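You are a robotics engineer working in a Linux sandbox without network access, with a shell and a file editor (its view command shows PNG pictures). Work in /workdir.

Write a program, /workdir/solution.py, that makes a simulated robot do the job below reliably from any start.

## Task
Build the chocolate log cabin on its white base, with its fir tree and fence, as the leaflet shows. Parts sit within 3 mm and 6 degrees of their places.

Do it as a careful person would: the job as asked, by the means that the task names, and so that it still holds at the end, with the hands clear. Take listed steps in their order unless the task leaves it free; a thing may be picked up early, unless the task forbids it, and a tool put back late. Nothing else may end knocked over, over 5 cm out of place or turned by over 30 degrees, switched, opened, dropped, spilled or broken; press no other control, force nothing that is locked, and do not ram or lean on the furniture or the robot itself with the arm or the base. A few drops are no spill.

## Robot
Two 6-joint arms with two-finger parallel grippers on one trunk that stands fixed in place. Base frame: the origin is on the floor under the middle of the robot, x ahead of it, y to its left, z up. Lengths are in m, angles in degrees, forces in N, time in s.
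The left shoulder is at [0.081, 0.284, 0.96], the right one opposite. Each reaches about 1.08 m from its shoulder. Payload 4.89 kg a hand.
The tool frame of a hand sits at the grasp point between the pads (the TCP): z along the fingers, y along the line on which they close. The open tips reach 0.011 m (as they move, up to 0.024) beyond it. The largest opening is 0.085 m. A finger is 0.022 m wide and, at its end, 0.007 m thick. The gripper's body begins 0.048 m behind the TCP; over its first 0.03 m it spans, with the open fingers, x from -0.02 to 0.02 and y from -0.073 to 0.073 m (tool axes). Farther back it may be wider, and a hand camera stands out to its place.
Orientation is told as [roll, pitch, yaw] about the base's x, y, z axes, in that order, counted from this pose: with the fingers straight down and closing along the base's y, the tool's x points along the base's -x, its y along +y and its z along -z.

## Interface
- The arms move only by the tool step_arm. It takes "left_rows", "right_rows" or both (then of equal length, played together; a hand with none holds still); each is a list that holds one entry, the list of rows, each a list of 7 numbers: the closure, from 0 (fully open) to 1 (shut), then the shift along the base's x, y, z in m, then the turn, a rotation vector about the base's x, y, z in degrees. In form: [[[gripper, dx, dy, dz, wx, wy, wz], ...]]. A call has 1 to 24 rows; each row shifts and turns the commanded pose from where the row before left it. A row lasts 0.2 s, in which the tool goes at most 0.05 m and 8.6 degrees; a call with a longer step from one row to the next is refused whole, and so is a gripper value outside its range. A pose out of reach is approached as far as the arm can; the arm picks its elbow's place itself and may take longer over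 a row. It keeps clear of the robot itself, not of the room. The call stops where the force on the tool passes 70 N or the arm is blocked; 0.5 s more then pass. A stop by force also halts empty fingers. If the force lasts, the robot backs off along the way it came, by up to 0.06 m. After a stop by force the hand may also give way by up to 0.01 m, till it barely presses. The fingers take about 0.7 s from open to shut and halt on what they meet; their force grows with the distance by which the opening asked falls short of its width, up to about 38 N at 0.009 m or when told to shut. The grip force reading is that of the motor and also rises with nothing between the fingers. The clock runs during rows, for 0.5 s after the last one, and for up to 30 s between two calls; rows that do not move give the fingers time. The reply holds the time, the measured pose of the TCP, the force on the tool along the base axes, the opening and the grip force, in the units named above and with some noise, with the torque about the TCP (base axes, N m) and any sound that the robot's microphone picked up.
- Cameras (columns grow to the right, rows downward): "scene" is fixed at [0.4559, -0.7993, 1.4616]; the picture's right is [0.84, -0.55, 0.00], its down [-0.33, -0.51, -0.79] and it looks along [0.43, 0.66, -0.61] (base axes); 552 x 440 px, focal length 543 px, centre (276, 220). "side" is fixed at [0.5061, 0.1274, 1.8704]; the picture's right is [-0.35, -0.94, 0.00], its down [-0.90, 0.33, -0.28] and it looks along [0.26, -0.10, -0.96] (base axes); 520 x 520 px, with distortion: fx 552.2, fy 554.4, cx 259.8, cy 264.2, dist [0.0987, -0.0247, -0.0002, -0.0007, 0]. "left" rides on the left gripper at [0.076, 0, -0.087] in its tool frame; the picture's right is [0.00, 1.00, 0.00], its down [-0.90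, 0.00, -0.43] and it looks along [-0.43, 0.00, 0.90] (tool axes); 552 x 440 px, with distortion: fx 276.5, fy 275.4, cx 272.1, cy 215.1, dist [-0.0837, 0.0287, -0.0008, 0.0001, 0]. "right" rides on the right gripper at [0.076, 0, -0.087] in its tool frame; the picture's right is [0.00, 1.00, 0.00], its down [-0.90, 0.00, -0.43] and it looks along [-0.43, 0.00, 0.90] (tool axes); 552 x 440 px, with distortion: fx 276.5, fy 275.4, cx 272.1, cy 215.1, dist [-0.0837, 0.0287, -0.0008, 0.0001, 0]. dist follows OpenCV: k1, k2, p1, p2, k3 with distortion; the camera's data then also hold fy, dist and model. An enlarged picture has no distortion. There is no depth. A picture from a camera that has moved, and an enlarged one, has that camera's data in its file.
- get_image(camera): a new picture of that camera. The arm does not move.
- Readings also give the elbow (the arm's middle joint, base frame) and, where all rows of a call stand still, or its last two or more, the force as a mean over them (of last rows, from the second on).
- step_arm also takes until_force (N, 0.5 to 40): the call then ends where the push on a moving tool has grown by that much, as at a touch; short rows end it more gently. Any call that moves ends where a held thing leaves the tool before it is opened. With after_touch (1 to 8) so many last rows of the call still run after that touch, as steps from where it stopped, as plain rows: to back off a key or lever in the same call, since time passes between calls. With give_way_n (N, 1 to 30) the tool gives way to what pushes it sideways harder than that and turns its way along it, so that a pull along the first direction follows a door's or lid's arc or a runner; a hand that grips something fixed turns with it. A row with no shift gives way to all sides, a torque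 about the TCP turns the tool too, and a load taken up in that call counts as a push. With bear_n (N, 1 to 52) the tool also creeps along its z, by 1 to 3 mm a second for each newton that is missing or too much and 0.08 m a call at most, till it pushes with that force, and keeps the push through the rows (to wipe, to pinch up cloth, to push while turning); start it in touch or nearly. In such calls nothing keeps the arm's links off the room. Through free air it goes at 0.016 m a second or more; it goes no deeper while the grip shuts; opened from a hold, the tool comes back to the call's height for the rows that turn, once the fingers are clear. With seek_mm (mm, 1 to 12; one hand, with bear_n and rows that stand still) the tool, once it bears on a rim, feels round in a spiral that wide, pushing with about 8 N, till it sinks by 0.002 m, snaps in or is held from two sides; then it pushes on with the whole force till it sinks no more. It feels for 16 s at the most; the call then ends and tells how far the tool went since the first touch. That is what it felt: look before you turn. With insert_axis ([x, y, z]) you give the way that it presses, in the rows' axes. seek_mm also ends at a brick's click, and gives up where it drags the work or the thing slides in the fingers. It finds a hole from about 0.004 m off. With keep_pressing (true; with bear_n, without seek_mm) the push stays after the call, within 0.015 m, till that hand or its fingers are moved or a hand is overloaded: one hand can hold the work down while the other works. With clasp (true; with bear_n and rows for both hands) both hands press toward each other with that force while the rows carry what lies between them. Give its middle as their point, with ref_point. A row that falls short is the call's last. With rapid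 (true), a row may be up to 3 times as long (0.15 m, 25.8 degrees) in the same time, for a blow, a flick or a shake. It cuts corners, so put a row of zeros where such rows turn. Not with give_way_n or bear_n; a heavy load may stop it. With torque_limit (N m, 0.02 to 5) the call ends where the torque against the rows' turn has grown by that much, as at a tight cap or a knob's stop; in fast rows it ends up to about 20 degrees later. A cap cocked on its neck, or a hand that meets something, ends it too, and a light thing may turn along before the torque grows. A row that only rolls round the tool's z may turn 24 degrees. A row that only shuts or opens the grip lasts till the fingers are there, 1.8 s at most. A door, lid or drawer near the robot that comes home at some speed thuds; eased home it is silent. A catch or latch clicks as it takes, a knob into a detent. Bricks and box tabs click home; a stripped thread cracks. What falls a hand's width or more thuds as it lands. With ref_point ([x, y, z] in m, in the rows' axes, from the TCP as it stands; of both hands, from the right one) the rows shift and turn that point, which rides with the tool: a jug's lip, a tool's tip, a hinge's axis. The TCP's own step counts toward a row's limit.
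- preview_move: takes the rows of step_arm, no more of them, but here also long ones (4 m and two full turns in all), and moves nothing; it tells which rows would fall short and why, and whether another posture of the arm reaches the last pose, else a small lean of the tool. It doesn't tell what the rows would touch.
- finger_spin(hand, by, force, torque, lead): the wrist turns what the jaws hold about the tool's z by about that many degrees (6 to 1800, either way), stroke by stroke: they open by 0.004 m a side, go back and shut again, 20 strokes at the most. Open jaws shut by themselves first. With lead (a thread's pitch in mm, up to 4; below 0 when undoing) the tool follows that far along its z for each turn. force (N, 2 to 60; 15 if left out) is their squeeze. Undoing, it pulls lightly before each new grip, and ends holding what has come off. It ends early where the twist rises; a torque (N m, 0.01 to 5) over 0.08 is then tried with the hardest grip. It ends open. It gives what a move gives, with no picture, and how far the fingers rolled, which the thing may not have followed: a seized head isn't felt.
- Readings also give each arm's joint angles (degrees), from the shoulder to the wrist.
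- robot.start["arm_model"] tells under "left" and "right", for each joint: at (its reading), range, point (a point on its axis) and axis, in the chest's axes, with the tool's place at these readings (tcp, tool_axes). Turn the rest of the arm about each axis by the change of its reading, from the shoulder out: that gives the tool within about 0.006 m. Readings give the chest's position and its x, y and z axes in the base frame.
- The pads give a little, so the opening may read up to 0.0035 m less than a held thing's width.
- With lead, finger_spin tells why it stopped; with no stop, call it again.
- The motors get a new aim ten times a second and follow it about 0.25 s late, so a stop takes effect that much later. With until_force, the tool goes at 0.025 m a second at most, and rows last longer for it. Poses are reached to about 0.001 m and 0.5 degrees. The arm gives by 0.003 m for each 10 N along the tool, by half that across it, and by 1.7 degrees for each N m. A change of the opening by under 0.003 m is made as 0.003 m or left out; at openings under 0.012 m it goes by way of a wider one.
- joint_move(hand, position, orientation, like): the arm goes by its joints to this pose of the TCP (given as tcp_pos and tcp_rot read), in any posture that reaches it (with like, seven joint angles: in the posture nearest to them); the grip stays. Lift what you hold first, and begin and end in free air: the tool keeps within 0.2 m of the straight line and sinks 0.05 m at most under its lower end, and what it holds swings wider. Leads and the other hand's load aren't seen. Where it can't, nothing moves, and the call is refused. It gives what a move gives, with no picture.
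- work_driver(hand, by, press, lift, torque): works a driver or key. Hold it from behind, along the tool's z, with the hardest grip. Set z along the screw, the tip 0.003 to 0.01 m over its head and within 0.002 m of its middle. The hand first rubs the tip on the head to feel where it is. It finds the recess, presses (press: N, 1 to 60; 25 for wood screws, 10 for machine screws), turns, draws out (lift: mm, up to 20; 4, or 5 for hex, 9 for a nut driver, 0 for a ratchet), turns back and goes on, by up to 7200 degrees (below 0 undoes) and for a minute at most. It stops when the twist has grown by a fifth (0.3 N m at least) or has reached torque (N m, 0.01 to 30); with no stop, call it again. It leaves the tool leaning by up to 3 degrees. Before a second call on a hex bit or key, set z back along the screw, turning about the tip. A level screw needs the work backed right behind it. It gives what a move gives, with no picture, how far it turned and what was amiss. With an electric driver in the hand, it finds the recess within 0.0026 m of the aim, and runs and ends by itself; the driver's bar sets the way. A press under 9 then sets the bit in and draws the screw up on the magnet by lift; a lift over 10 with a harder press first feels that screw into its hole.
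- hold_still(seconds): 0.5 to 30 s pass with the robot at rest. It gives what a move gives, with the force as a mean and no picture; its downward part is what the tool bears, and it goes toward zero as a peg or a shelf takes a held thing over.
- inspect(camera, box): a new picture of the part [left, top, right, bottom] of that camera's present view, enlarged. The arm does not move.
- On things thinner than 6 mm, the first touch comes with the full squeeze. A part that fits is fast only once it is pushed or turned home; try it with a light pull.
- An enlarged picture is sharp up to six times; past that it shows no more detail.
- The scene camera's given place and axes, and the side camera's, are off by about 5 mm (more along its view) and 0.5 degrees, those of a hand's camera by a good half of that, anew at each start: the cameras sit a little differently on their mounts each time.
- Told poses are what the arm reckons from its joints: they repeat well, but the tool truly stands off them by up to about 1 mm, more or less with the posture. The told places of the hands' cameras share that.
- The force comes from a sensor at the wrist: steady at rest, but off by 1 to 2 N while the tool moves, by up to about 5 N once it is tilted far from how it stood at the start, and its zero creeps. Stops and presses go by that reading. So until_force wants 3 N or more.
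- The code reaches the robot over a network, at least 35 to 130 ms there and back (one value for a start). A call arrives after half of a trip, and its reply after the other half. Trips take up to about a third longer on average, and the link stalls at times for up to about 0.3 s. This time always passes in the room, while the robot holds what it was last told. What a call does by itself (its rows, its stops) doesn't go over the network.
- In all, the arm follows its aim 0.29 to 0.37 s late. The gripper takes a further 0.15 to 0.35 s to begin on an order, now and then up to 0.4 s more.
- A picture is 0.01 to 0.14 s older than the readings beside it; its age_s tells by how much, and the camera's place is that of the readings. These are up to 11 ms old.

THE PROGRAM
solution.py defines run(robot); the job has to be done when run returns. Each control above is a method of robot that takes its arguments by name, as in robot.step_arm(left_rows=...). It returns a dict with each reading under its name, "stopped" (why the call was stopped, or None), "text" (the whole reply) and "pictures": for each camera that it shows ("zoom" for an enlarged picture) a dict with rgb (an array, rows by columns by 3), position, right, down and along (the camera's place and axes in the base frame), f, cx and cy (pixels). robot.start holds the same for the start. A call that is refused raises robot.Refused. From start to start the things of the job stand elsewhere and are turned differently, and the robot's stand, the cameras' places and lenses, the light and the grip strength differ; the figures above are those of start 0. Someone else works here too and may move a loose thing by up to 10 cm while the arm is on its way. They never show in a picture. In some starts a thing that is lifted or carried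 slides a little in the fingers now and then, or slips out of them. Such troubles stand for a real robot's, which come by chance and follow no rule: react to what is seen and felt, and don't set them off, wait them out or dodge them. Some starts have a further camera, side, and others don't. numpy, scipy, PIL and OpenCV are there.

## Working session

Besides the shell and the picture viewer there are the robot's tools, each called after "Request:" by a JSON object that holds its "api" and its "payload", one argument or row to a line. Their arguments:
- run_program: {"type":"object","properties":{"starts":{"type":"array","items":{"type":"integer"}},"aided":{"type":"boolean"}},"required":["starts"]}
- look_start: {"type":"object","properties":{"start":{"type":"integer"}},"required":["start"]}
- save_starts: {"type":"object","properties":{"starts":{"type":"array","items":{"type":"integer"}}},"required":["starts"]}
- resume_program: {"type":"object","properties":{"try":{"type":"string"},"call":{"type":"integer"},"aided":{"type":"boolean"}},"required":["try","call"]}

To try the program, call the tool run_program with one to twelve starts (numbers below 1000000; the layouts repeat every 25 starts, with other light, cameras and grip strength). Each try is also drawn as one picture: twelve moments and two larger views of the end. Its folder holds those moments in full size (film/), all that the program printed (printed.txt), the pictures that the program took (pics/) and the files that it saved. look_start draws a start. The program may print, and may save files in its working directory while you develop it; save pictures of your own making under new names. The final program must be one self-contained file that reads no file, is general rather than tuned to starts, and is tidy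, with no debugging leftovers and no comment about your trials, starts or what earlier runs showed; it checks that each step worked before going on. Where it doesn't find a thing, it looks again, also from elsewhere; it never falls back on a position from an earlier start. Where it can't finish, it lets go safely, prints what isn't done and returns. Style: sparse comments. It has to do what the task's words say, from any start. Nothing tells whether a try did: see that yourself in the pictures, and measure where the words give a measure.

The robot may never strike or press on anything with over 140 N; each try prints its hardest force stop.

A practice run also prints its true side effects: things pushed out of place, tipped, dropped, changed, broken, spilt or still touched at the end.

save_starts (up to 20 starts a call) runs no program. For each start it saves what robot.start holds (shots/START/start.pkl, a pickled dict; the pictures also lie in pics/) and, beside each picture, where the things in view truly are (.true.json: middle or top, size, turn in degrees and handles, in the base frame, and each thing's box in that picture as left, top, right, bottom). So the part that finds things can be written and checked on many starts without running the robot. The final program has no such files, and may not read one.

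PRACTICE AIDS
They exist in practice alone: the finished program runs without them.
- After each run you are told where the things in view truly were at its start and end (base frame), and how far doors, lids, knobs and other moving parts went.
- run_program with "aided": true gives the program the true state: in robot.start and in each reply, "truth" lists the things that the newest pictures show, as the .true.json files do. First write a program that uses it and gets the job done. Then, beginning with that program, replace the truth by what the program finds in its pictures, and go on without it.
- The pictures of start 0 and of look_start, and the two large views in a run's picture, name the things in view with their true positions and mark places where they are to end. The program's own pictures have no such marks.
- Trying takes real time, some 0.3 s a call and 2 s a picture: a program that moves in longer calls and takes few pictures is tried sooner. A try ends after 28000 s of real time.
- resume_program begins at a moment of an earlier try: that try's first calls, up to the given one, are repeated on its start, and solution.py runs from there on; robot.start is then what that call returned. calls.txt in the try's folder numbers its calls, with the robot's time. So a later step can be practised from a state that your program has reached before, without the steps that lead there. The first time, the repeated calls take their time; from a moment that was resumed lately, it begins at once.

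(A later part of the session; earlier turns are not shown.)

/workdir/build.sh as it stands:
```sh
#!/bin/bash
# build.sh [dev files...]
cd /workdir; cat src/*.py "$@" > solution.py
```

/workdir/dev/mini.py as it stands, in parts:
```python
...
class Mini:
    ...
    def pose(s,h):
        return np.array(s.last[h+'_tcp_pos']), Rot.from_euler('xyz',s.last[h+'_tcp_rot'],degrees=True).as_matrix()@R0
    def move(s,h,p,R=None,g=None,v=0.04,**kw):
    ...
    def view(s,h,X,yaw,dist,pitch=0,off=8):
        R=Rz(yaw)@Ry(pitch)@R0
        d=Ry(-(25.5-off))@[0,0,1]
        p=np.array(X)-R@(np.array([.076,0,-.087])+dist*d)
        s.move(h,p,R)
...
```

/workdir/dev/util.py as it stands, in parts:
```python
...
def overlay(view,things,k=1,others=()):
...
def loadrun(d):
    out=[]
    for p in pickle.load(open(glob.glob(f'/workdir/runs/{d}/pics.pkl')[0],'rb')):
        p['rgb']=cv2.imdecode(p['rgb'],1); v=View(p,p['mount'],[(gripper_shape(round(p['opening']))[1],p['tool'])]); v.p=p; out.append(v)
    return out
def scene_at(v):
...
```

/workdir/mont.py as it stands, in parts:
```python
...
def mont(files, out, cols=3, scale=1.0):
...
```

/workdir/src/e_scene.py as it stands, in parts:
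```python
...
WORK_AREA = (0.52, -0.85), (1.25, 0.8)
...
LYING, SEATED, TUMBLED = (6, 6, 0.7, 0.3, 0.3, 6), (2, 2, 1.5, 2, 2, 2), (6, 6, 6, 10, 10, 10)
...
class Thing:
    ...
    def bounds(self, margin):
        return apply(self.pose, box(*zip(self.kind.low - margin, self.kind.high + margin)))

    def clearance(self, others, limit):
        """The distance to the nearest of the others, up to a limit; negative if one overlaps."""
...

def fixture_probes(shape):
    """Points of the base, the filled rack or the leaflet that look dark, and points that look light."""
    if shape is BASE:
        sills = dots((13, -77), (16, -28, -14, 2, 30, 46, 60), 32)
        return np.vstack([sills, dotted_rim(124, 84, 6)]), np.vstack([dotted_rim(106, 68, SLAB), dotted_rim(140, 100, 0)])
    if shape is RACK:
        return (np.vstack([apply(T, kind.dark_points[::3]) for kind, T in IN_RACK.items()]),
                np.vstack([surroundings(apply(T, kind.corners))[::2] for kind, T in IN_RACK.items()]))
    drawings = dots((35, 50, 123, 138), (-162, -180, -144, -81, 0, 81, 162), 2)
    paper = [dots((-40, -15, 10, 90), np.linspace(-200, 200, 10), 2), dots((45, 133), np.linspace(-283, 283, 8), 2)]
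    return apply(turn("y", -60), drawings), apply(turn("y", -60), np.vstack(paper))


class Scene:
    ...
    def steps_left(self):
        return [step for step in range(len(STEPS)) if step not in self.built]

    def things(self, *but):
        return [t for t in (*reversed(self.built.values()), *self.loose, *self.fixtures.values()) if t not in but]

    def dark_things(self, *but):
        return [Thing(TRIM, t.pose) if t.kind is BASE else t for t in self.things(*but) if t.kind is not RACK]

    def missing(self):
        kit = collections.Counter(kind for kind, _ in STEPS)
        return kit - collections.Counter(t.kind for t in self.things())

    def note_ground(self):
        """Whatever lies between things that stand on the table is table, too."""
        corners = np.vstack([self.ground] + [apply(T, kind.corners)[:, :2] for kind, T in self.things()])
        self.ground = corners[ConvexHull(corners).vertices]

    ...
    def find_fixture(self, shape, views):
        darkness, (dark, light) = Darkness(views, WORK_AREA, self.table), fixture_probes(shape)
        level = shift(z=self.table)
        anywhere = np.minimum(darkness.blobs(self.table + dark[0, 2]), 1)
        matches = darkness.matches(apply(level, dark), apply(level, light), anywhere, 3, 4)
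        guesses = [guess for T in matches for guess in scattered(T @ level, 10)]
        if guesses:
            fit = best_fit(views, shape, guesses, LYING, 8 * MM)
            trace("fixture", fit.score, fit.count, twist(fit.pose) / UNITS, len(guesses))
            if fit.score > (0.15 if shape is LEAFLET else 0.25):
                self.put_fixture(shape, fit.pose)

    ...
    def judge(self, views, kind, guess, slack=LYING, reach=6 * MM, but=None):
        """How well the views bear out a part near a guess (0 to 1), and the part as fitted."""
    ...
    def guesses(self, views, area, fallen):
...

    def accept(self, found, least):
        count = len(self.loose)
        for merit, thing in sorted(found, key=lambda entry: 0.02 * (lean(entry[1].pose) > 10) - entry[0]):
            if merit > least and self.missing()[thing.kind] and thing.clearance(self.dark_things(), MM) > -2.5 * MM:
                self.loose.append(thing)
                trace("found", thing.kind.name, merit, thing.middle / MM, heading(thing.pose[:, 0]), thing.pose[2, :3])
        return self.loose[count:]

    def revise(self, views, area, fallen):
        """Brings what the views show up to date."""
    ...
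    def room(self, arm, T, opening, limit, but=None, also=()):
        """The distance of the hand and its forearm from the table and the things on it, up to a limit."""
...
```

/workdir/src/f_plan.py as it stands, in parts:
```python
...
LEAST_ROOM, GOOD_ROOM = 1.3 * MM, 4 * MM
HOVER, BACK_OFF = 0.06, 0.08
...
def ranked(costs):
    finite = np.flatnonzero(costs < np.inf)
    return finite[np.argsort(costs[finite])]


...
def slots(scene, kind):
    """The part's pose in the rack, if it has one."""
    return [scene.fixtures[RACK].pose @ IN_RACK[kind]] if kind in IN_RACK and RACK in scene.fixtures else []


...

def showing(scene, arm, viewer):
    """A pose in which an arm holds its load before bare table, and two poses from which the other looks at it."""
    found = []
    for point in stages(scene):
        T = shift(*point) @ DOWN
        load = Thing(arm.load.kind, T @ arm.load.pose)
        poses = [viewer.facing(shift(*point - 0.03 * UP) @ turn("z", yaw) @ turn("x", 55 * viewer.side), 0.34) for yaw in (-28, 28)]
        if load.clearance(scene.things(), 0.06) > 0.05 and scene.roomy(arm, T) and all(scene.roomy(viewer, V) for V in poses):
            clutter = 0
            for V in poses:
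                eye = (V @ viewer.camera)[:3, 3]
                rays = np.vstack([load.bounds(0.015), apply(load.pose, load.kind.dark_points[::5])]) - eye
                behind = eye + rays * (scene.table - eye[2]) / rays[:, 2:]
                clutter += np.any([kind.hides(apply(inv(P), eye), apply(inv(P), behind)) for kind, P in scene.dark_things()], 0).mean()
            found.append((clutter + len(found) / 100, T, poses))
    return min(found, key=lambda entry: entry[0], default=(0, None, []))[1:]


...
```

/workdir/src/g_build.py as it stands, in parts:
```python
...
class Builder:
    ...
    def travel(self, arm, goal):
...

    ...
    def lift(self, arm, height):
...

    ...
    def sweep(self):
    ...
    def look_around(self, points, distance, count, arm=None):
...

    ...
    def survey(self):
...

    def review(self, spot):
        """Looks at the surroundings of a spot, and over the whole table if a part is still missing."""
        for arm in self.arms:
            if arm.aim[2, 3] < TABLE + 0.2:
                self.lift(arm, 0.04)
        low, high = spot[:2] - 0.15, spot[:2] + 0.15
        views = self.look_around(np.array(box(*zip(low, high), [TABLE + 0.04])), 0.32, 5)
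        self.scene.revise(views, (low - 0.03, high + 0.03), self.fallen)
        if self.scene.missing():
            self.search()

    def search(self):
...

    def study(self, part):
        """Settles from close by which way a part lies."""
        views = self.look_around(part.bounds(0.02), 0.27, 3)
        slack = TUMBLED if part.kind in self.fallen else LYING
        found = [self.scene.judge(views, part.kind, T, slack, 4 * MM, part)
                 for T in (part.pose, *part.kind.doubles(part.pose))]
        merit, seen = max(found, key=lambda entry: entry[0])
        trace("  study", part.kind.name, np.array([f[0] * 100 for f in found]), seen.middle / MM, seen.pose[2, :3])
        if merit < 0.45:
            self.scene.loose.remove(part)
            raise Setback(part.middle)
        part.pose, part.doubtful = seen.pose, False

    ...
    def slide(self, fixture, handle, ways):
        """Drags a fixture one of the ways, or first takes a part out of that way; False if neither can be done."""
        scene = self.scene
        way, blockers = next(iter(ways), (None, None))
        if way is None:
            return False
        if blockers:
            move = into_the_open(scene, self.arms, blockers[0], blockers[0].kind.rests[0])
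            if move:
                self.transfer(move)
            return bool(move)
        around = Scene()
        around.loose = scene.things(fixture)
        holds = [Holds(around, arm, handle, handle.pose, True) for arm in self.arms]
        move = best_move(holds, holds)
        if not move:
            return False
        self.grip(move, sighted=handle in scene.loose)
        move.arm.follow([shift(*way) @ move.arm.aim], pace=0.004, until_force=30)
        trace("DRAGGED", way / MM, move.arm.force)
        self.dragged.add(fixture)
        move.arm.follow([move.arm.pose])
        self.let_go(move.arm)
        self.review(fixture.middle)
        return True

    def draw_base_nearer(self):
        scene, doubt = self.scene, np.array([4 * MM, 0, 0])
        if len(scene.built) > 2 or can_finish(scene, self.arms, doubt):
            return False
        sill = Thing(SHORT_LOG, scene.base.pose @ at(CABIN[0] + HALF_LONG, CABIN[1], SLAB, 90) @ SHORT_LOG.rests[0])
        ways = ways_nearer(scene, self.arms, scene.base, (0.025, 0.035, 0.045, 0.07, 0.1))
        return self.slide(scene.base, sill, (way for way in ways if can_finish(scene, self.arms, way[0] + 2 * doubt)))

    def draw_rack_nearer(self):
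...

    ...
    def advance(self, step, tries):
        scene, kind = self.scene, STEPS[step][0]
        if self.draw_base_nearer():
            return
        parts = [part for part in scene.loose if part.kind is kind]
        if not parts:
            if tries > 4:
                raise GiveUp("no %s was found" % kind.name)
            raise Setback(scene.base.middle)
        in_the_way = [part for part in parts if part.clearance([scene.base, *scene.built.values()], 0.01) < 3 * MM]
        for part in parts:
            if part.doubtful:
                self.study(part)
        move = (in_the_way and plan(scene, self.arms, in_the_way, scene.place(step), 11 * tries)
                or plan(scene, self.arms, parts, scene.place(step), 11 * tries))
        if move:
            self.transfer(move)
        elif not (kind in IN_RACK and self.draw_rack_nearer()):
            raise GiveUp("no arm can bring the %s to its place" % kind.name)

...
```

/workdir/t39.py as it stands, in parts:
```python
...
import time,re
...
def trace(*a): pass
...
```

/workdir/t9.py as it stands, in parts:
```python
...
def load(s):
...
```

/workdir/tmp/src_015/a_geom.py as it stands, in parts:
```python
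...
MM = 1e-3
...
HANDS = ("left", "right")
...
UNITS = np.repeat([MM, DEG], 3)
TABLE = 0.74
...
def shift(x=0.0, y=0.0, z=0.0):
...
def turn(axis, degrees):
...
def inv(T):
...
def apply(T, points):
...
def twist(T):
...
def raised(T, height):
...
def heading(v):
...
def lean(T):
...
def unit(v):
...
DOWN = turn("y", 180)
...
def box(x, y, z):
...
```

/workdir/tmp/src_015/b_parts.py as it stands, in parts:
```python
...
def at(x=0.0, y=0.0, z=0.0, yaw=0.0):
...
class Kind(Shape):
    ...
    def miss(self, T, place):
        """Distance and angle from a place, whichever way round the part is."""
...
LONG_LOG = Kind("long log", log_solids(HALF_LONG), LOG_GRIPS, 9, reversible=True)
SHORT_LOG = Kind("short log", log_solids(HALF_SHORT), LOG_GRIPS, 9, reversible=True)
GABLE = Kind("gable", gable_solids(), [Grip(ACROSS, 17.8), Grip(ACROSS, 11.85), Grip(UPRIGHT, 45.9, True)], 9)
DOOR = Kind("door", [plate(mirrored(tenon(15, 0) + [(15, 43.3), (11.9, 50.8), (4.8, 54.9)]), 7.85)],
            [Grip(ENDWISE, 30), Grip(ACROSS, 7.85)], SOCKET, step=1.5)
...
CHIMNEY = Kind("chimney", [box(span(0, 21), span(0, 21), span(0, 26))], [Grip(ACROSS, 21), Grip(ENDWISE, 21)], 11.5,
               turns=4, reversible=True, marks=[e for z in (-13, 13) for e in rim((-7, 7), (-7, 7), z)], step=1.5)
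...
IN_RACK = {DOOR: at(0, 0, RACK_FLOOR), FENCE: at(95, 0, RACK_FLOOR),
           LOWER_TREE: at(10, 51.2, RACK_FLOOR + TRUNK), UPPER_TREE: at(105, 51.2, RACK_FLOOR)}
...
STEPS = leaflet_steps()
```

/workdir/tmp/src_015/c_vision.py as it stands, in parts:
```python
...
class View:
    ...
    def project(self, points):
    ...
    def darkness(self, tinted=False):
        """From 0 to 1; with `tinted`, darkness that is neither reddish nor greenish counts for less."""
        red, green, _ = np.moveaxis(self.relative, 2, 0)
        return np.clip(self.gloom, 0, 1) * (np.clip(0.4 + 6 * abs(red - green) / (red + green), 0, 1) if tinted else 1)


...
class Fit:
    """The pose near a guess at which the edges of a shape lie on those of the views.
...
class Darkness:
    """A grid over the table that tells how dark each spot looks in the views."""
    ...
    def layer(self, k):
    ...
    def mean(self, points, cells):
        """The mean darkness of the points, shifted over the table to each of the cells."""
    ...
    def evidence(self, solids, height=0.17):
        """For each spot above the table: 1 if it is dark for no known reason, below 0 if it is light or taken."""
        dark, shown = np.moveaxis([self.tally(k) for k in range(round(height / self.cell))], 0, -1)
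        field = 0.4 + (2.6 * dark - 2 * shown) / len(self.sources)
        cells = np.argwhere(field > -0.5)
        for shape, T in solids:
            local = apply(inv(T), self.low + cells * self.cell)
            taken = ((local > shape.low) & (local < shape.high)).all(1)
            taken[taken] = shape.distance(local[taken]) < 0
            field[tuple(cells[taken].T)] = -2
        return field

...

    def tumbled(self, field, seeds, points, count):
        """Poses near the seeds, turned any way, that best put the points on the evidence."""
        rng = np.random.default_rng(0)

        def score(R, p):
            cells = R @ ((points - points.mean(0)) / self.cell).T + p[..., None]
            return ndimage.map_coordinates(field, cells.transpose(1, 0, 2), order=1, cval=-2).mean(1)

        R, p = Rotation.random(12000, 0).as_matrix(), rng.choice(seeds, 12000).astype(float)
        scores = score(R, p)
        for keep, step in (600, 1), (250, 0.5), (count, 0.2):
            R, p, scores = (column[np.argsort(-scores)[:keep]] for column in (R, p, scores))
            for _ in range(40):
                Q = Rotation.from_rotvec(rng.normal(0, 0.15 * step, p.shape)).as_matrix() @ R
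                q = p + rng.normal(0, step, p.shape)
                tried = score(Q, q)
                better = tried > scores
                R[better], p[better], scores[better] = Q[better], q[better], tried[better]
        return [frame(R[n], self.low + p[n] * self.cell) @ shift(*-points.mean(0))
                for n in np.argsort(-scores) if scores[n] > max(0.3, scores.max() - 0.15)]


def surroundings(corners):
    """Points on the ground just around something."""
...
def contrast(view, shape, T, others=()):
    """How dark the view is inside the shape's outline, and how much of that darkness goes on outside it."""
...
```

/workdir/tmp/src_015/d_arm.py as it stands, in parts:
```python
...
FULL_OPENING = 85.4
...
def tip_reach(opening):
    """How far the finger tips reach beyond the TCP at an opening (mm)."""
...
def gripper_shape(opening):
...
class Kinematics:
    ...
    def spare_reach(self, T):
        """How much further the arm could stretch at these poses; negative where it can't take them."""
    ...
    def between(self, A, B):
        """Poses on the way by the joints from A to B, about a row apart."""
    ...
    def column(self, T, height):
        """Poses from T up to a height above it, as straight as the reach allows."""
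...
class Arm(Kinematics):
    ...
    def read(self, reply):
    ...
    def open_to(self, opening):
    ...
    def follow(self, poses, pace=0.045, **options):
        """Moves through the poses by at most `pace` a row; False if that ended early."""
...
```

View /workdir/tmp/a.png

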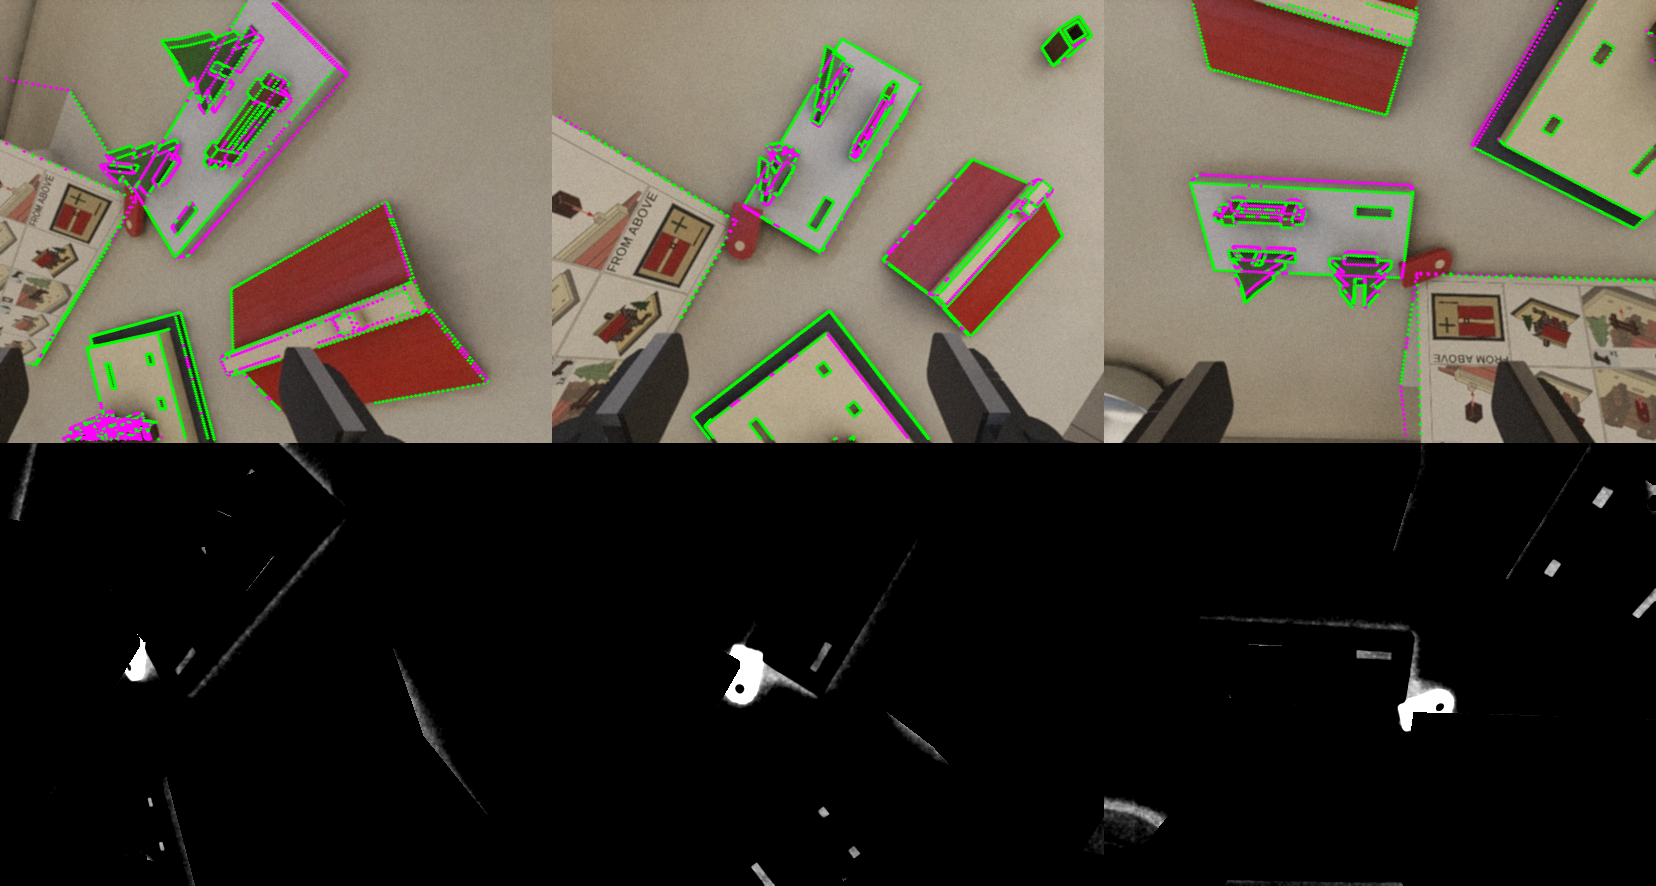

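```bash
cd /workdir && cat > t40.py <<'EOF'
from dev.util import *
import time
V=loadrun('014_start17'); views=V[164:169]; S=scene_at(V[168])
spot=np.array([.932,-.386]); area=(spot-.18,spot+.18); tr=np.array([.991,-.331,.753])
G=[g for g in S.guesses(views,area,{DOOR}) if g[2] is TUMBLED]
R=[S.judge(views,*g) for g in G]
for (m,p),g in sorted(zip(R,G),key=lambda e:-e[0][0]): print(round(m,2),p.middle/MM,p.pose[2,:3],round(p.clearance(S.dark_things(),.005)/MM,1),Thing(DOOR,g[1]).middle/MM,g[1][2,:3])
p=max(R,key=lambda e:e[0])[1]; ims=[]
for v in views:
    f=Fit([v],DOOR,p.pose,(1.5, 1.5, 1, 0.3, 0.3, 0.5),2.4*MM,S.things()); print(f.score,f.count,contrast(v,DOOR,f.pose,S.dark_things()))
for k in (0,1):
  for v in views:
    q=(v.project(tr)*3).astype(int); im=overlay(v,[p],3) if k==0 else cv2.resize(cv2.cvtColor((np.clip(v.gloom/3,0,1)*255).astype(np.uint8),8),None,fx=3,fy=3); im=cv2.copyMakeBorder(im,200,200,200,200,0)
    ims.append(im[q[1]+70:q[1]+330,q[0]+70:q[0]+330])
mont(ims,'tmp/a.png',5,1)
EOF
OMP_NUM_THREADS=1 python t40.py
```

```text
0.29 [ 980.07 -333.13  752.25] [-0.74 -0.43 -0.51] 2.4 [ 977.04 -333.38  756.35] [-0.81 -0.25 -0.53]
0.29 [ 980.03 -333.29  752.46] [-0.74 -0.43 -0.52] 2.5 [ 979.12 -333.3   755.12] [-0.7  -0.52 -0.49]
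0.24 [ 977.54 -333.93  757.55] [ 0.68  0.66 -0.32] 4.7 [ 979.67 -333.86  757.01] [ 0.65  0.58 -0.48]
0.23 [ 974.39 -334.51  761.12] [-0.38  0.46  0.8 ] 5.0 [ 974.13 -335.74  764.6 ] [-0.25  0.37  0.9 ]
0.22 [ 988.32 -335.54  754.25] [ 0.98 -0.16 -0.11] 2.9 [ 987.27 -337.98  755.79] [ 0.99 -0.16 -0.02]
0.22 [ 978.11 -339.93  761.63] [ 0.44 -0.56 -0.7 ] 5.0 [ 981.82 -340.42  759.09] [ 0.5  -0.57 -0.65]
0.19 [ 985.71 -336.87  759.3 ] [-0.69  0.56 -0.45] -1.1 [ 986.71 -338.71  756.27] [-0.69  0.53 -0.49]
0.19 [ 979.56 -337.73  760.81] [-0.45  0.55  0.7 ] 5.0 [ 977.63 -338.76  762.29] [-0.47  0.53  0.7 ]
0.18 [ 978.58 -335.26  760.53] [-0.28  0.55  0.78] 5.0 [ 979.54 -335.74  761.31] [-0.16  0.61  0.77]
0.18 [ 974.86 -330.35  762.17] [ 0.18 -0.55  0.82] 5.0 [ 974.36 -332.33  764.12] [ 0.09 -0.48  0.87]
0.17 [ 985.45 -335.32  756.87] [-0.82  0.5  -0.28] 0.2 [ 988.99 -336.89  755.27] [-0.84  0.5  -0.22]
0.17 [ 985.62 -333.39  749.6 ] [-0.73 -0.57 -0.37] 5.0 [ 984.02 -331.    752.01] [-0.71 -0.62 -0.33]
0.14 [ 977.72 -334.67  761.1 ] [-0.2  -0.54  0.82] 5.0 [ 974.86 -334.39  764.79] [-0.18 -0.43  0.88]
0.12 [ 979.07 -337.13  760.87] [0.09 0.54 0.83] 4.3 [ 980.17 -339.18  764.32] [0.06 0.5  0.87]
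0.21329183154394574 152 (np.float32(0.88439673), np.float32(0.042758137))
0.15286346174103954 164 (np.float32(0.91778725), np.float32(0.65564483))
0.29291312307838435 160 (np.float32(0.94010586), np.float32(0.52072746))
0.15975044508204922 167 (np.float32(0.9125223), np.float32(0.6246971))
0.3253589291718652 140 (np.float32(0.9686437), np.float32(0.71838295))
```

View /workdir/tmp/a.png

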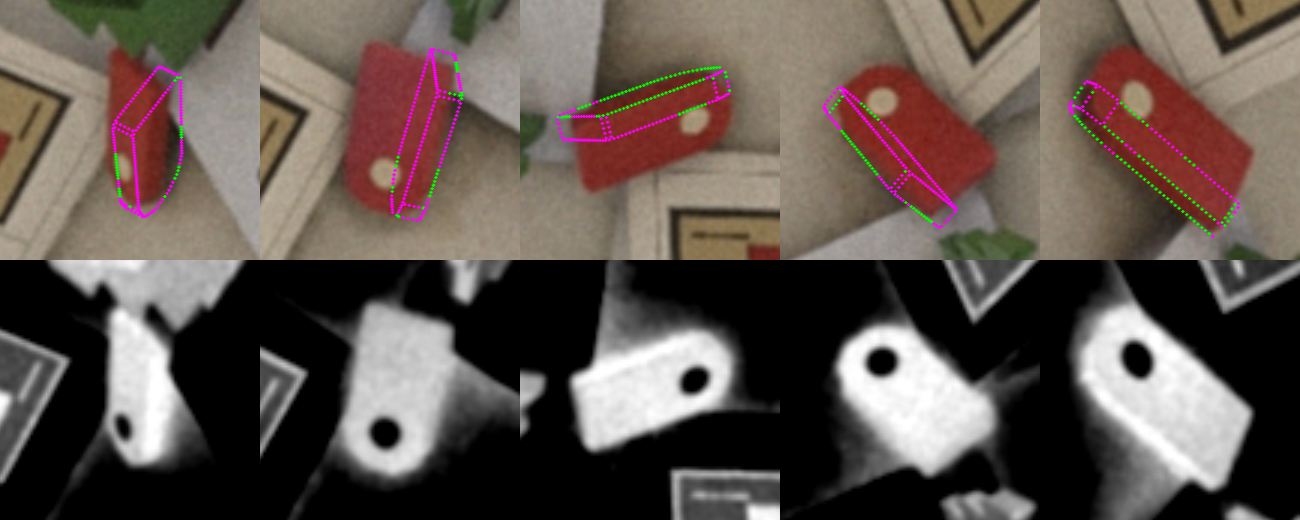

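```bash
cd /workdir && cat > tmp/e2.py <<'EOF'
from dev.ed import *
sub('''        """From 0 to 1; with `tinted`, darkness that is neither reddish nor greenish counts for less."""
        red, green, _ = np.moveaxis(self.relative, 2, 0)
        return np.clip(self.gloom, 0, 1) * (np.clip(0.4 + 6 * abs(red - green) / (red + green), 0, 1) if tinted else 1)
''','''        """From 0 to 1; with `tinted`, shadows and what is neither reddish nor greenish count for less."""
        if not tinted:
            return np.clip(self.gloom, 0, 1)
        red, green, _ = np.moveaxis(self.relative, 2, 0)
        return np.clip(self.gloom / 1.7, 0, 1) * np.clip(0.4 + 6 * abs(red - green) / (red + green), 0, 1)
''')
sub("field = 0.4 + (2.6 * dark - 2 * shown) / len(self.sources)","field = 0.4 + 0.6 * shown / np.maximum(shown, 3) - 2.6 * (shown - dark) / len(self.sources)")
EOF
export OMP_NUM_THREADS=1; (python t39.py $(cd runs; grep -l SLIPPED 01[1-5]*/trace.txt | cut -d/ -f1) > tmp/before.txt 2>&1 &) ; sleep 5; python tmp/e2.py; python t39.py $(cd runs; grep -l SLIPPED 01[1-5]*/trace.txt | cut -d/ -f1) > tmp/after.txt 2>&1; sleep 20; cat tmp/before.txt; echo; cat tmp/after.txt
```

```text
011_start2 112 [] [] 0s
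013_start1 107 ['gable'] ['gable 0.70 [1015.  323.  762.] up[-0.   -0.01  1.  ] err1'] 4s
013_start2 101 ['long log'] ['long log 0.71 [834. 191. 749.] up[ 0.01 -0.01  1.  ] err0'] 8s
013_start4 30 ['long log'] [] 7s
Traceback (most recent call last):
  File "/workdir/t39.py", line 8, in <module>
    V=loadrun(r); lines=open(f'runs/{r}/trace.txt').read().split('\n')
  File "/workdir/dev/util.py", line 89, in loadrun
    for p in pickle.load(open(glob.glob(f'/workdir/runs/{d}/pics.pkl')[0],'rb')):
                              ~~~~~~~~~~~~~~~~~~~~~~~~~~~~~~~~~~~~~~~~^^^
IndexError: list index out of range

011_start2 112 [] [] 0s
013_start1 107 ['gable'] ['gable 0.70 [1015.  323.  762.] up[-0.   -0.01  1.  ] err1'] 4s
013_start2 101 ['long log'] ['long log 0.71 [834. 191. 749.] up[-0.01 -0.01 -1.  ] err0'] 16s
013_start4 30 ['long log'] [] 6s
Traceback (most recent call last):
  File "/workdir/t39.py", line 8, in <module>
    V=loadrun(r); lines=open(f'runs/{r}/trace.txt').read().split('\n')
  File "/workdir/dev/util.py", line 89, in loadrun
    for p in pickle.load(open(glob.glob(f'/workdir/runs/{d}/pics.pkl')[0],'rb')):
                              ~~~~~~~~~~~~~~~~~~~~~~~~~~~~~~~~~~~~~~~~^^^
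IndexError: list index out of range
```

```bash
cd /workdir && export OMP_NUM_THREADS=1; L=$(cd runs; for r in $(grep -l SLIPPED 01[1-5]*/trace.txt | cut -d/ -f1); do [ -f $r/pics.pkl ] && echo $r; done | tail -n +5); echo $L; A=$(echo $L | cut -d' ' -f1-4); B=$(echo $L | cut -d' ' -f5-); python t39.py $A > tmp/a1.txt 2>&1 & python t39.py $B > tmp/a2.txt 2>&1; wait; cat tmp/a1.txt tmp/a2.txt
```

```text
014_start1 014_start17 014_start2 015_start10 015_start11 015_start3 015_start6
014_start1 31 ['long log'] [] 11s
014_start1 38 ['long log'] ['long log 0.72 [734. 154. 748.] up[0. 0. 1.] err2'] 9s
014_start1 153 ['roof'] [] 1s
014_start17 163 ['door'] [] 3s
014_start2 100 ['gable'] ['gable 0.73 [872. 396. 749.] up[ 0.    1.   -0.09] err1'] 4s
015_start10 83 ['long log'] ['long log 0.68 [804. 111. 749.] up[-0.01 -0.02 -1.  ] err1'] 8s
015_start10 114 ['door'] [] 4s
015_start10 145 ['roof'] ['roof 0.54 [ 798. -161.  778.] up[-0.   -0.22  0.97] err8'] 12s
015_start10 173 ['upper tree half'] ['upper tree half 0.65 [ 952. -261.  753.] up[ 0.31  0.95 -0.11] err238'] 5s
015_start11 86 ['long log'] [] 1s
015_start11 105 ['door'] ['door 0.80 [ 862. -280.  744.] up[-0.  1.  0.] err2'] 7s
015_start11 138 ['roof'] ['roof 0.66 [ 716. -290.  779.] up[-0.    0.22  0.97] err8'] 10s
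015_start11 166 ['upper tree half'] ['upper tree half 0.75 [ 948. -247.  744.] up[ 0.  1. -0.] err184'] 3s
015_start11 197 ['fence'] ['fence 0.67 [ 871. -392.  775.] up[-0.    0.01  1.  ] err242'] 2s
015_start3 83 ['long log'] ['long log 0.65 [691. 227. 749.] up[ 0.    0.92 -0.39] err0'] 6s
015_start3 116 ['door'] ['door 0.77 [ 921. -132.  750.] up[-0.3  -0.95 -0.1 ] err3'] 5s
015_start3 144 ['roof'] ['roof 0.61 [ 810. -196.  779.] up[0.   0.23 0.97] err9'] 13s
015_start3 172 ['upper tree half'] [] 0s
015_start3 215 ['fence'] ['fence 0.79 [ 826. -336.  744.] up[ 0.   -1.    0.02] err270'] 4s
015_start6 93 ['long log'] ['long log 0.67 [663.  67. 749.] up[-0.01 -0.03  1.  ] err1'] 9s
015_start6 118 ['gable'] ['gable 0.62 [921. 402. 748.] up[ 0.    1.   -0.09] err15'] 2s
015_start6 139 ['door'] ['door 0.52 [ 855. -119.  795.] up[-0.51  0.    0.86] err2'] 2s
```

```bash
cd /workdir && export OMP_NUM_THREADS=1; python t40.py; grep -A12 "p114\] *SLIP" runs/015_start10/trace.txt | cut -c1-150
```

```text
0.22 [ 984.67 -339.49  763.86] [-0.73 -0.09  0.68] 3.7 [ 984.13 -338.66  762.92] [-0.74 -0.14  0.66]
0.22 [ 982.58 -337.87  762.74] [-0.64 -0.09  0.76] 5.0 [ 980.8  -336.2   765.08] [-0.57 -0.18  0.8 ]
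0.21 [ 988.73 -334.26  756.8 ] [-0.84  0.51 -0.2 ] -3.1 [ 989.47 -336.76  755.46] [-0.84  0.49 -0.21]
0.2 [ 985.53 -339.99  754.09] [ 0.37 -0.55 -0.75] 4.9 [ 985.58 -341.9   759.89] [ 0.52 -0.53 -0.67]
0.19 [ 990.99 -341.6   756.83] [-0.72  0.08 -0.69] 5.0 [ 988.04 -339.71  759.08] [-0.74  0.1  -0.66]
0.19 [ 978.85 -338.42  769.88] [ 0.06 -0.51  0.86] 5.0 [ 980.68 -337.26  765.63] [-0.08 -0.53  0.84]
0.17 [ 984.91 -338.05  758.67] [-0.77  0.39 -0.51] 2.5 [ 988.54 -339.23  756.74] [-0.72  0.4  -0.57]
0.16 [ 979.57 -338.52  761.26] [-0.36 -0.55  0.76] 4.9 [ 982.31 -336.55  763.04] [-0.46 -0.49  0.74]
0.15 [ 979.71 -340.91  764.13] [0.01 0.58 0.81] 4.7 [ 982.11 -339.36  764.01] [0.07 0.55 0.83]
0.14 [ 981.96 -339.57  759.91] [ 0.26 -0.55 -0.79] 4.6 [ 983.02 -340.15  762.86] [ 0.32 -0.56 -0.76]
0.12 [ 984.36 -344.55  757.96] [-0.04  0.65  0.76] 1.4 [ 985.31 -340.66  761.07] [-0.13  0.62  0.77]
0.09 [ 978.81 -339.26  771.08] [0.23 0.28 0.93] 5.0 [ 982.16 -337.84  767.78] [0.33 0.29 0.9 ]
0.08 [ 982.43 -341.26  770.73] [0.37 0.33 0.87] 5.0 [ 984.26 -338.23  765.25] [0.25 0.46 0.85]
0.07 [ 980.86 -334.72  769.52] [0.25 0.45 0.86] 2.2 [ 982.06 -335.18  765.16] [0.11 0.38 0.92]
0.11812421224375873 150 (np.float32(0.7009356), np.float32(0.6155243))
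0.07815211945923227 183 (np.float32(0.95595247), np.float32(0.83806604))
0.24402938270391747 191 (np.float32(0.9903461), np.float32(0.7584704))
0.13784100373209032 181 (np.float32(0.962345), np.float32(0.5269719))
0.10419266863999768 102 (np.float32(0.97110575), np.float32(0.9292604))
[385 643s p114]   SLIPPED [781.42 -67.01 937.83] 0.0 20.8
[385 643s p114] SETBACK [781.42 -67.01 937.83]
[396 664s p119]   fixture 0.68 4049 [ 0.92  0.38 -0.06  0.13  0.07 -0.03]
[396 664s p119]   fixture 0.55 601 [-0.82 -0.94 -0.01  0.12 -0.3  -0.05]
[396 664s p119]   sits 12 [0.13 0.15 0.85 0.24] 5 651 [-0.64 -0.47 -0.16 -1.83 -0.45 -2.47]
[396 664s p119] found door 0.43 [ 708.2  -231.92  761.66] -55.08 [1. 0. 0.]
[396 664s p119]   dismissed door
[396 664s p119] SEARCH ['door']
[419 700s p129]   fixture 0.57 3023 [-0.09 -0.03  0.08  0.1   0.02  0.3 ]
[419 700s p129]   fixture 0.5 1637 [ 0.95  1.28 -0.69  0.47 -0.79  0.05]
[419 700s p129] found door 0.82 [ 801.   -263.78  743.61] -7.97 [ 0.  1. -0.]
[425 719s p132]   study door [77.9] [ 801.03 -263.84  743.23] [-0.    1.    0.02]
[425 719s p132] MOVE door right 46.69 0 0.0 [ 801.03 -263.84  743.23] to [803.35  95.28 869.1 ] [-0.31  0.85  0.42] 38.88 30.0
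```

```bash
cd /workdir && cat > tmp/e3.py <<'EOF'
from dev.ed import *
between("    def tumbled(self, field","        R, p = Rotation.random(12000",'''    def tumbled(self, field, seeds, points, count):
        """Poses near the seeds, turned any way, in which the points lie on the evidence and cover much of it."""
        rng, sides = np.random.default_rng(0), 1 / np.ptp(points, axis=0)
        sights = unit(np.array([view.eye for view, _ in self.sources]) - self.low - seeds.mean(0) * self.cell)

        def score(R, p):
            cells = R @ ((points - points.mean(0)) / self.cell).T + p[..., None]
            cover = (abs(sights @ R) @ unit(sides)).mean(1)
            return ndimage.map_coordinates(field, cells.transpose(1, 0, 2), order=1, cval=-2).mean(1) + 0.6 * (cover - 1)

''')
sub("max(0.3, scores.max() - 0.15)","max(0.1, scores.max() - 0.15)")
EOF
python tmp/e3.py; export OMP_NUM_THREADS=1; python t40.py | head -5;  python t39.py 015_start6 015_start10 & python t39.py 015_start3 013_start4 014_start1; wait
```

```text
0.61 [ 990.53 -331.21  750.42] [-0.07 -0.96 -0.27] -0.7 [ 986.88 -333.26  752.28] [-0.18 -0.93 -0.31]
0.61 [ 990.54 -331.22  750.41] [ 0.07  0.96 -0.27] -0.7 [ 987.5  -329.57  754.49] [-0.46  0.85 -0.26]
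0.61 [ 990.55 -331.22  750.4 ] [-0.07 -0.96 -0.27] -0.7 [ 987.68 -331.27  754.52] [ 0.11 -0.96 -0.26]
0.61 [ 990.55 -331.22  750.4 ] [-0.07 -0.96 -0.27] -0.7 [ 983.75 -332.09  760.04] [ 0.68 -0.72 -0.15]
0.61 [ 990.55 -331.22  750.41] [-0.07 -0.96 -0.27] -0.7 [ 985.92 -330.16  757.32] [ 0.57 -0.74 -0.36]
015_start3 83 ['long log'] ['long log 0.65 [691. 227. 749.] up[ 0.    0.92 -0.39] err0'] 6s
015_start6 93 ['long log'] ['long log 0.67 [663.  67. 749.] up[ 0.01 -0.04 -1.  ] err1'] 9s
015_start3 116 ['door'] ['door 0.77 [ 921. -132.  751.] up[-0.29 -0.95 -0.1 ] err3'] 6s
015_start6 118 ['gable'] ['gable 0.63 [921. 403. 748.] up[-0.    1.    0.01] err14'] 4s
015_start6 139 ['door'] ['door 0.52 [ 855. -119.  795.] up[-0.51  0.    0.86] err2'] 4s
015_start3 144 ['roof'] ['roof 0.61 [ 810. -196.  779.] up[0.   0.23 0.97] err9'] 14s
015_start3 172 ['upper tree half'] [] 1s
015_start10 83 ['long log'] ['long log 0.68 [804. 111. 749.] up[-0.01 -0.02 -1.  ] err1'] 9s
015_start3 215 ['fence'] ['fence 0.79 [ 826. -336.  744.] up[-0.    1.    0.02] err270'] 3s
015_start10 114 ['door'] [] 4s
013_start4 30 ['long log'] [] 6s
015_start10 145 ['roof'] ['roof 0.54 [ 798. -161.  778.] up[-0.   -0.22  0.97] err8'] 15s
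014_start1 31 ['long log'] [] 10s
015_start10 173 ['upper tree half'] ['upper tree half 0.65 [ 952. -261.  753.] up[ 0.31  0.95 -0.11] err238'] 3s
014_start1 38 ['long log'] ['long log 0.72 [734. 154. 748.] up[0. 0. 1.] err2'] 9s
014_start1 153 ['roof'] [] 3s
```

```bash
cd /workdir && cat > tmp/e4.py <<'EOF'
from dev.ed import *
sub('''    def accept(self, found, least):''','''    def leads(self, views, spot):
        """Spots that are dark for no known reason, the likeliest for a part lost at a spot first."""
        darkness = Darkness(views, WORK_AREA, self.table, self.dark_things(), tinted=True)
        labels, count = ndimage.label(np.minimum(darkness.layer(2), darkness.layer(4)) > 0.75)
        patches = [darkness.low + np.pad(np.argwhere(labels == n + 1), ((0, 0), (0, 1))) * darkness.cell for n in range(count)]
        patches = [patch for patch in patches if 8 < len(patch) < 2500]
        patches.sort(key=lambda patch: np.linalg.norm((patch.mean(0) - spot)[:2]) + 2 / len(patch))
        return [patch.mean(0) for patch in patches]

    def accept(self, found, least):''')
EOF
python tmp/e4.py; cat > t41.py <<'EOF'
from dev.util import *
import re
for r in sys.argv[1:]:
    V=loadrun(r); lines=open(f'runs/{r}/trace.txt').read().split('\n'); n=0
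    for l in lines:
        if 'SLIPPED' in l: spot=np.array(l.split('[')[2].split(']')[0].split(),float)*MM
        if 'SEARCH' not in l or n>1: continue
        n+=1
        i=int(re.search(r' p(\d+)\]',l)[1]); views=V[i+1:i+11]; S=scene_at(views[-1])
        print(r,i,l.split('SEARCH')[1],(spot*100).round(),[(x[:2]*100).round() for x in S.leads(views,spot)][:7],flush=True)
EOF
export OMP_NUM_THREADS=1; python t41.py 015_start6 015_start10 015_start11 015_start3 014_start17 014_start1 013_start4; grep -h -A4 SEARCH runs/{015_start10,015_start11,015_start3,014_start1,013_start4}/trace.txt | grep found | cut -c1-100
```

```text
015_start6 144  ['door'] [79. -4. 94.] [array([ 87., -10.]), array([87., -6.]), array([ 94., -80.]), array([ 82., -85.]), array([115., -85.])]
015_start6 159  ['door'] [79. -4. 94.] [array([ 87., -10.]), array([87., -1.]), array([ 83., -85.]), array([114., -85.])]
015_start10 119  ['door'] [78. -7. 94.] [array([ 80., -26.]), array([ 81., -85.]), array([ 95., -80.]), array([115., -85.])]
015_start3 177  ['upper tree half'] [ 91. -31.  91.] [array([ 82., -85.]), array([114., -85.]), array([ 94., -80.])]
014_start17 113  ['roof'] [ 83. -22.  89.] [array([ 76., -39.]), array([ 83., -44.]), array([ 73., -46.]), array([ 77., -48.])]
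014_start17 146  ['roof', 'upper tree half'] [ 83. -22.  89.] [array([ 75., -41.]), array([ 83., -44.]), array([100., -50.]), array([ 77., -48.])]
014_start1 43  ['door'] [76. 12. 81.] [array([ 86., -24.]), array([ 94., -80.]), array([ 81., -85.]), array([115., -85.])]
014_start1 158  ['roof'] [ 74. -10.  85.] [array([ 53., -27.]), array([ 94., -80.]), array([ 81., -85.]), array([114., -85.])]
[419 700s p129] found door 0.82 [ 801.   -263.78  743.61] -7.97 [ 0.  1. -0.]
[621 1073s p187] found upper tree half 0.77 [ 911.12 -578.51  744.19] -146.9 [-0.  1.  0.]
[136 258s p53] found door 0.67 [ 851.05 -241.73  770.83] -82.67 [ 0. -0.  1.]
```

```bash
cd /workdir && cat > tmp/e5.py <<'EOF'
from dev.ed import *
between("    def leads(self","    def accept(",'''    def leads(self, views, spot):
        """Spots among the things that are dark for no known reason, the likeliest for a part lost at a spot first."""
        darkness = Darkness(views, WORK_AREA, self.table, self.dark_things(), tinted=True)
        labels, count = ndimage.label(np.minimum(darkness.layer(2), darkness.layer(4)) > 0.75)
        patches = [darkness.low[:2] + np.argwhere(labels == n + 1) * darkness.cell for n in range(count)]
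        patches = [patch for patch in patches if len(patch) > 8 and self.inland(patch).max() > -0.1]
        patches.sort(key=lambda patch: np.linalg.norm(patch.mean(0) - spot[:2]) + 2 / len(patch))
        return [patch.mean(0) for patch in patches]

''')
between("    def review(self","    def study(",'''    def examine(self, spot, reach):
        low, high = spot[:2] - reach, spot[:2] + reach
        views = self.look_around(np.array(box(*zip(low, high), [TABLE + 0.04])), 0.32, 5)
        self.scene.revise(views, (low - 0.03, high + 0.03), self.fallen)

    def review(self, spot):
        """Looks at the surroundings of a spot, and over the whole table if a part is still missing."""
        scene = self.scene
        for arm in self.arms:
            if arm.aim[2, 3] < TABLE + 0.2:
                self.lift(arm, 0.04)
        self.examine(spot, 0.15)
        if scene.missing():
            trace("SEARCH", [kind.name for kind in scene.missing()])
            views = [view for _, view in self.sweep()]
            scene.revise(views, WORK_AREA, self.fallen)
            self.fallen |= set(scene.missing())
            for lead in scene.leads(views, spot)[:3]:
                if scene.missing():
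                    trace("LEAD", lead / MM)
                    self.examine(lead, 0.08)

''')
sub('''def showing(scene, arm, viewer):''','''def best_drag(scene, arms, part):
    """How shut fingers that bear on a part can draw it into the open: the arm, its pose and the way; or None."""
    kind, others, centre = part.kind, scene.things(part), apply(part.pose, part.kind.centre)
    tight = min(part.clearance(others, MM), 0) - 1.5 * MM

    def outlook(way):
        rooms = [Thing(kind, shift(*way * share) @ part.pose).clearance(others, 0.02) for share in (0.15, 0.3, 0.6, 1)]
        far = np.linalg.norm((centre + way)[:2] - [0.75, 0])
        inland = min(scene.inland(part.bounds(0) + way).min(), 0)
        return 0.2 * far - rooms[-1] - inland if min(rooms) > tight else np.inf

    def bearing(T):
        stages = (raised(T, height) for height in np.arange(kind.radius + 0.03, -0.01, -MM))
        return next((T for T in stages if Thing(gripper_shape(0)[0], T).clearance([part], MM) < MM), None)

    ways = [turn("z", yaw)[:3, 0] * length for yaw in range(0, 360, 20) for length in (0.03, 0.05)]
    ways = [ways[n] for n in ranked(np.array([outlook(way) for way in ways]))[:8]]
    for tilt, arm, yaw in itertools.product((0, 25, 45), sorted(arms, key=lambda arm: arm.side * centre[1]), (0, 90, 45, -45)):
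        slant = turn("z", heading(centre - arm.shoulder)) @ turn("y", -tilt) @ turn("z", yaw)
        tool = bearing(shift(*centre) @ slant @ DOWN @ at(z=-tip_reach(0)))
        for way in ways if tool is not None else []:
            poses = [raised(tool, 0.02)] + [shift(*way * share) @ tool for share in (0, 0.3, 0.6, 1)]
            if all(arm.spare_reach(T) > 5 * MM and scene.room(arm, T, 0, GOOD_ROOM, part) > 2 * MM for T in poses):
                return arm, tool, way
    return None


def showing(scene, arm, viewer):''')
sub('''    def draw_base_nearer(self):''','''    def draw_out(self, parts):
        """Drags one of the parts, which can't be taken where they lie, by bearing on it; False if none can be."""
        scene = self.scene
        for part in parts:
            racked = any(part.kind.miss(part.pose, T)[0] < 5 * MM for T in slots(scene, part.kind))
            arm, tool, way = not racked and best_drag(scene, self.arms, part) or (None,) * 3
            if arm and self.travel(arm, arm.column(tool, HOVER)[-1]):
                arm.open_to(0)
                arm.follow(arm.column(raised(tool, 6 * MM), HOVER)[::-1], pace=0.02, until_force=4)
                arm.follow([raised(arm.aim, -0.015)], pace=0.003, until_force=4)
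                trace("DRAW OUT", part.kind.name, way / MM, twist(inv(tool) @ arm.pose) / UNITS, arm.force)
                arm.follow([shift(*way) @ arm.aim], pace=0.003, bear_n=6)
                trace("  drawn", (arm.pose - tool)[:3, 3] / MM, arm.force)
                arm.aim = arm.pose
                scene.loose.remove(part)
                self.fallen.add(part.kind)
                self.review(part.middle + way)
                return True
        return False

    def draw_base_nearer(self):''')
sub('''        elif not (kind in IN_RACK and self.draw_rack_nearer()):''','''        elif not (self.draw_out(parts) or kind in IN_RACK and self.draw_rack_nearer()):''')
EOF
python tmp/e5.py; cat > dev/drop.py <<'EOF'


_step=Arm.step; _dropped=set(); _rng=[]
DROP_P=lambda k: 0.1 if 'log' in k.name else 0.35
def _dstep(self,rows,**o):
    b=_ST['b']
    if not _rng: _rng.append(np.random.default_rng(int(abs(self.pose[:3,3]).sum()*1e4+self.lens['rgb'].sum())))
    if self.load and len(rows)>6 and not o and b.scene.steps_left():
        s=b.scene.steps_left()[0]
        if s not in _dropped:
            _dropped.add(s)
            if _rng[0].random()<DROP_P(self.load.kind):
                k=int(_rng[0].integers(0,len(rows)-1)); c=max(0,1-(self.opening+12)/FULL_OPENING)
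                trace('DROP',self.load.kind.name,k,len(rows))
                rr=[[self.closure if i<k else c,*map(float,r)] for i,r in enumerate(rows[:k+4])]
                self.robot.step_arm(**{self.name+'_rows':[rr]}); _step(self,np.zeros((4,6))); return 'dropped'
    return _step(self,rows,**o)
Arm.step=_dstep
EOF
cat > dev/drag.py <<'EOF'


def _build(self):
    self.survey()
    for kind in (LONG_LOG, SHORT_LOG, GABLE, CHIMNEY):
        parts=[p for p in self.scene.loose if p.kind is kind]
        trace('TEST',kind.name,parts[0].middle/MM)
        trace('RESULT',self.draw_out(parts[:1]))
Builder.build=_build
EOF
cat > t42.py <<'EOF'
from dev.util import *
import time
V=loadrun('015_start10'); v=V[-1]; S=scene_at(v); S.note_ground()
st=pickle.load(open(f"shots/10/start.pkl",'rb'))
class R: start=st
arms=[Arm(R,n) for n in HANDS]
for p in S.loose:
    t=time.time(); d=best_drag(S,arms,p); print(p.kind.name,p.middle/MM,d and (d[0].name,d[1][:3,3]/MM,lean(d[1]),d[2]/MM),time.time()-t)
EOF
OMP_NUM_THREADS=1 python t42.py; grep -n MOVE runs/015_start10/trace.txt | tail -3 | cut -c1-100; tail -5 runs/015_start10/trace.txt
```

```text
fence [ 877.58 -400.19  765.09] ('right', array([ 877.58, -400.19,  804.4 ]), np.float64(0.0), array([-38.3 ,  32.14,   0.  ])) 0.04615974426269531
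upper tree half [ 947.7  -260.    748.45] ('right', array([ 948.92, -270.61,  781.91]), np.float64(0.0), array([-8.68, 49.24,  0.  ])) 0.04469132423400879
261:[522 930s p159] MOVE chimney right 6.2 0 0.0 [ 727.4  -436.78  753.64] to [811.19 -63.52 891.75]
272:[545 964s p165] MOVE lower tree half right 4.99 0 0.0 [ 910.14 -306.22  783.97] to [ 832.36 -134
283:[567 996s p171] MOVE upper tree half right 14.52 0 0.0 [ 930.59 -399.21  784.13] to [ 832.54 -13
[623 1126s p188]   fixture 0.1 2240 [-3.18  2.98 -0.4   0.16  0.13 -0.33]
[623 1126s p188] fixture 0.2 492 [1174.63 -758.42  741.26    0.07    0.1  -178.95] 36
[623 1126s p188]   gone fence -0.03 [ 877.58 -400.19  765.09]
[623 1126s p188] found fence 0.58 [ 835.66 -403.82  760.55] 101.55 [ 0. -0.  1.]
[625 1162s p188] END real 1520 cpu 205
```

```bash
cd /workdir && cat > tmp/e6.py <<'EOF'
from dev.ed import *
sub('''def fixture_probes(shape):
    """Points of the base, the filled rack or the leaflet that look dark, and points that look light."""''','''def fixture_probes(shape, racked):
    """Points of the base, the rack with these kinds or the leaflet that look dark, and points that look light."""''')
sub('''        return (np.vstack([apply(T, kind.dark_points[::3]) for kind, T in IN_RACK.items()]),
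                np.vstack([surroundings(apply(T, kind.corners))[::2] for kind, T in IN_RACK.items()]))''',
'''        return (np.vstack([apply(IN_RACK[kind], kind.dark_points[::3]) for kind in racked]),
                np.vstack([surroundings(apply(IN_RACK[kind], kind.corners))[::2] for kind in racked]))''')
sub('''        darkness, (dark, light) = Darkness(views, WORK_AREA, self.table), fixture_probes(shape)
''','''        racked = [STEPS[step][0] for step in self.steps_left() if STEPS[step][0] in IN_RACK] or IN_RACK
        darkness, (dark, light) = Darkness(views, WORK_AREA, self.table), fixture_probes(shape, racked)
''')
sub('''        move.arm.follow([shift(*way) @ move.arm.aim], pace=0.004, until_force=30)
        trace("DRAGGED", way / MM, move.arm.force)
''','''        start = move.arm.pose
        move.arm.follow([shift(*way) @ move.arm.aim], pace=0.004, until_force=30)
        trace("DRAGGED", way / MM, move.arm.force)
        for thing in [thing for thing in scene.things() if thing.clearance([fixture], MM) < 0]:
            thing.pose = move.arm.pose @ inv(start) @ thing.pose
''')
EOF
python tmp/e6.py; ./build.sh dev/hooks.py dev/drag.py; python -c "import solution"
```

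```text
(no output)
```

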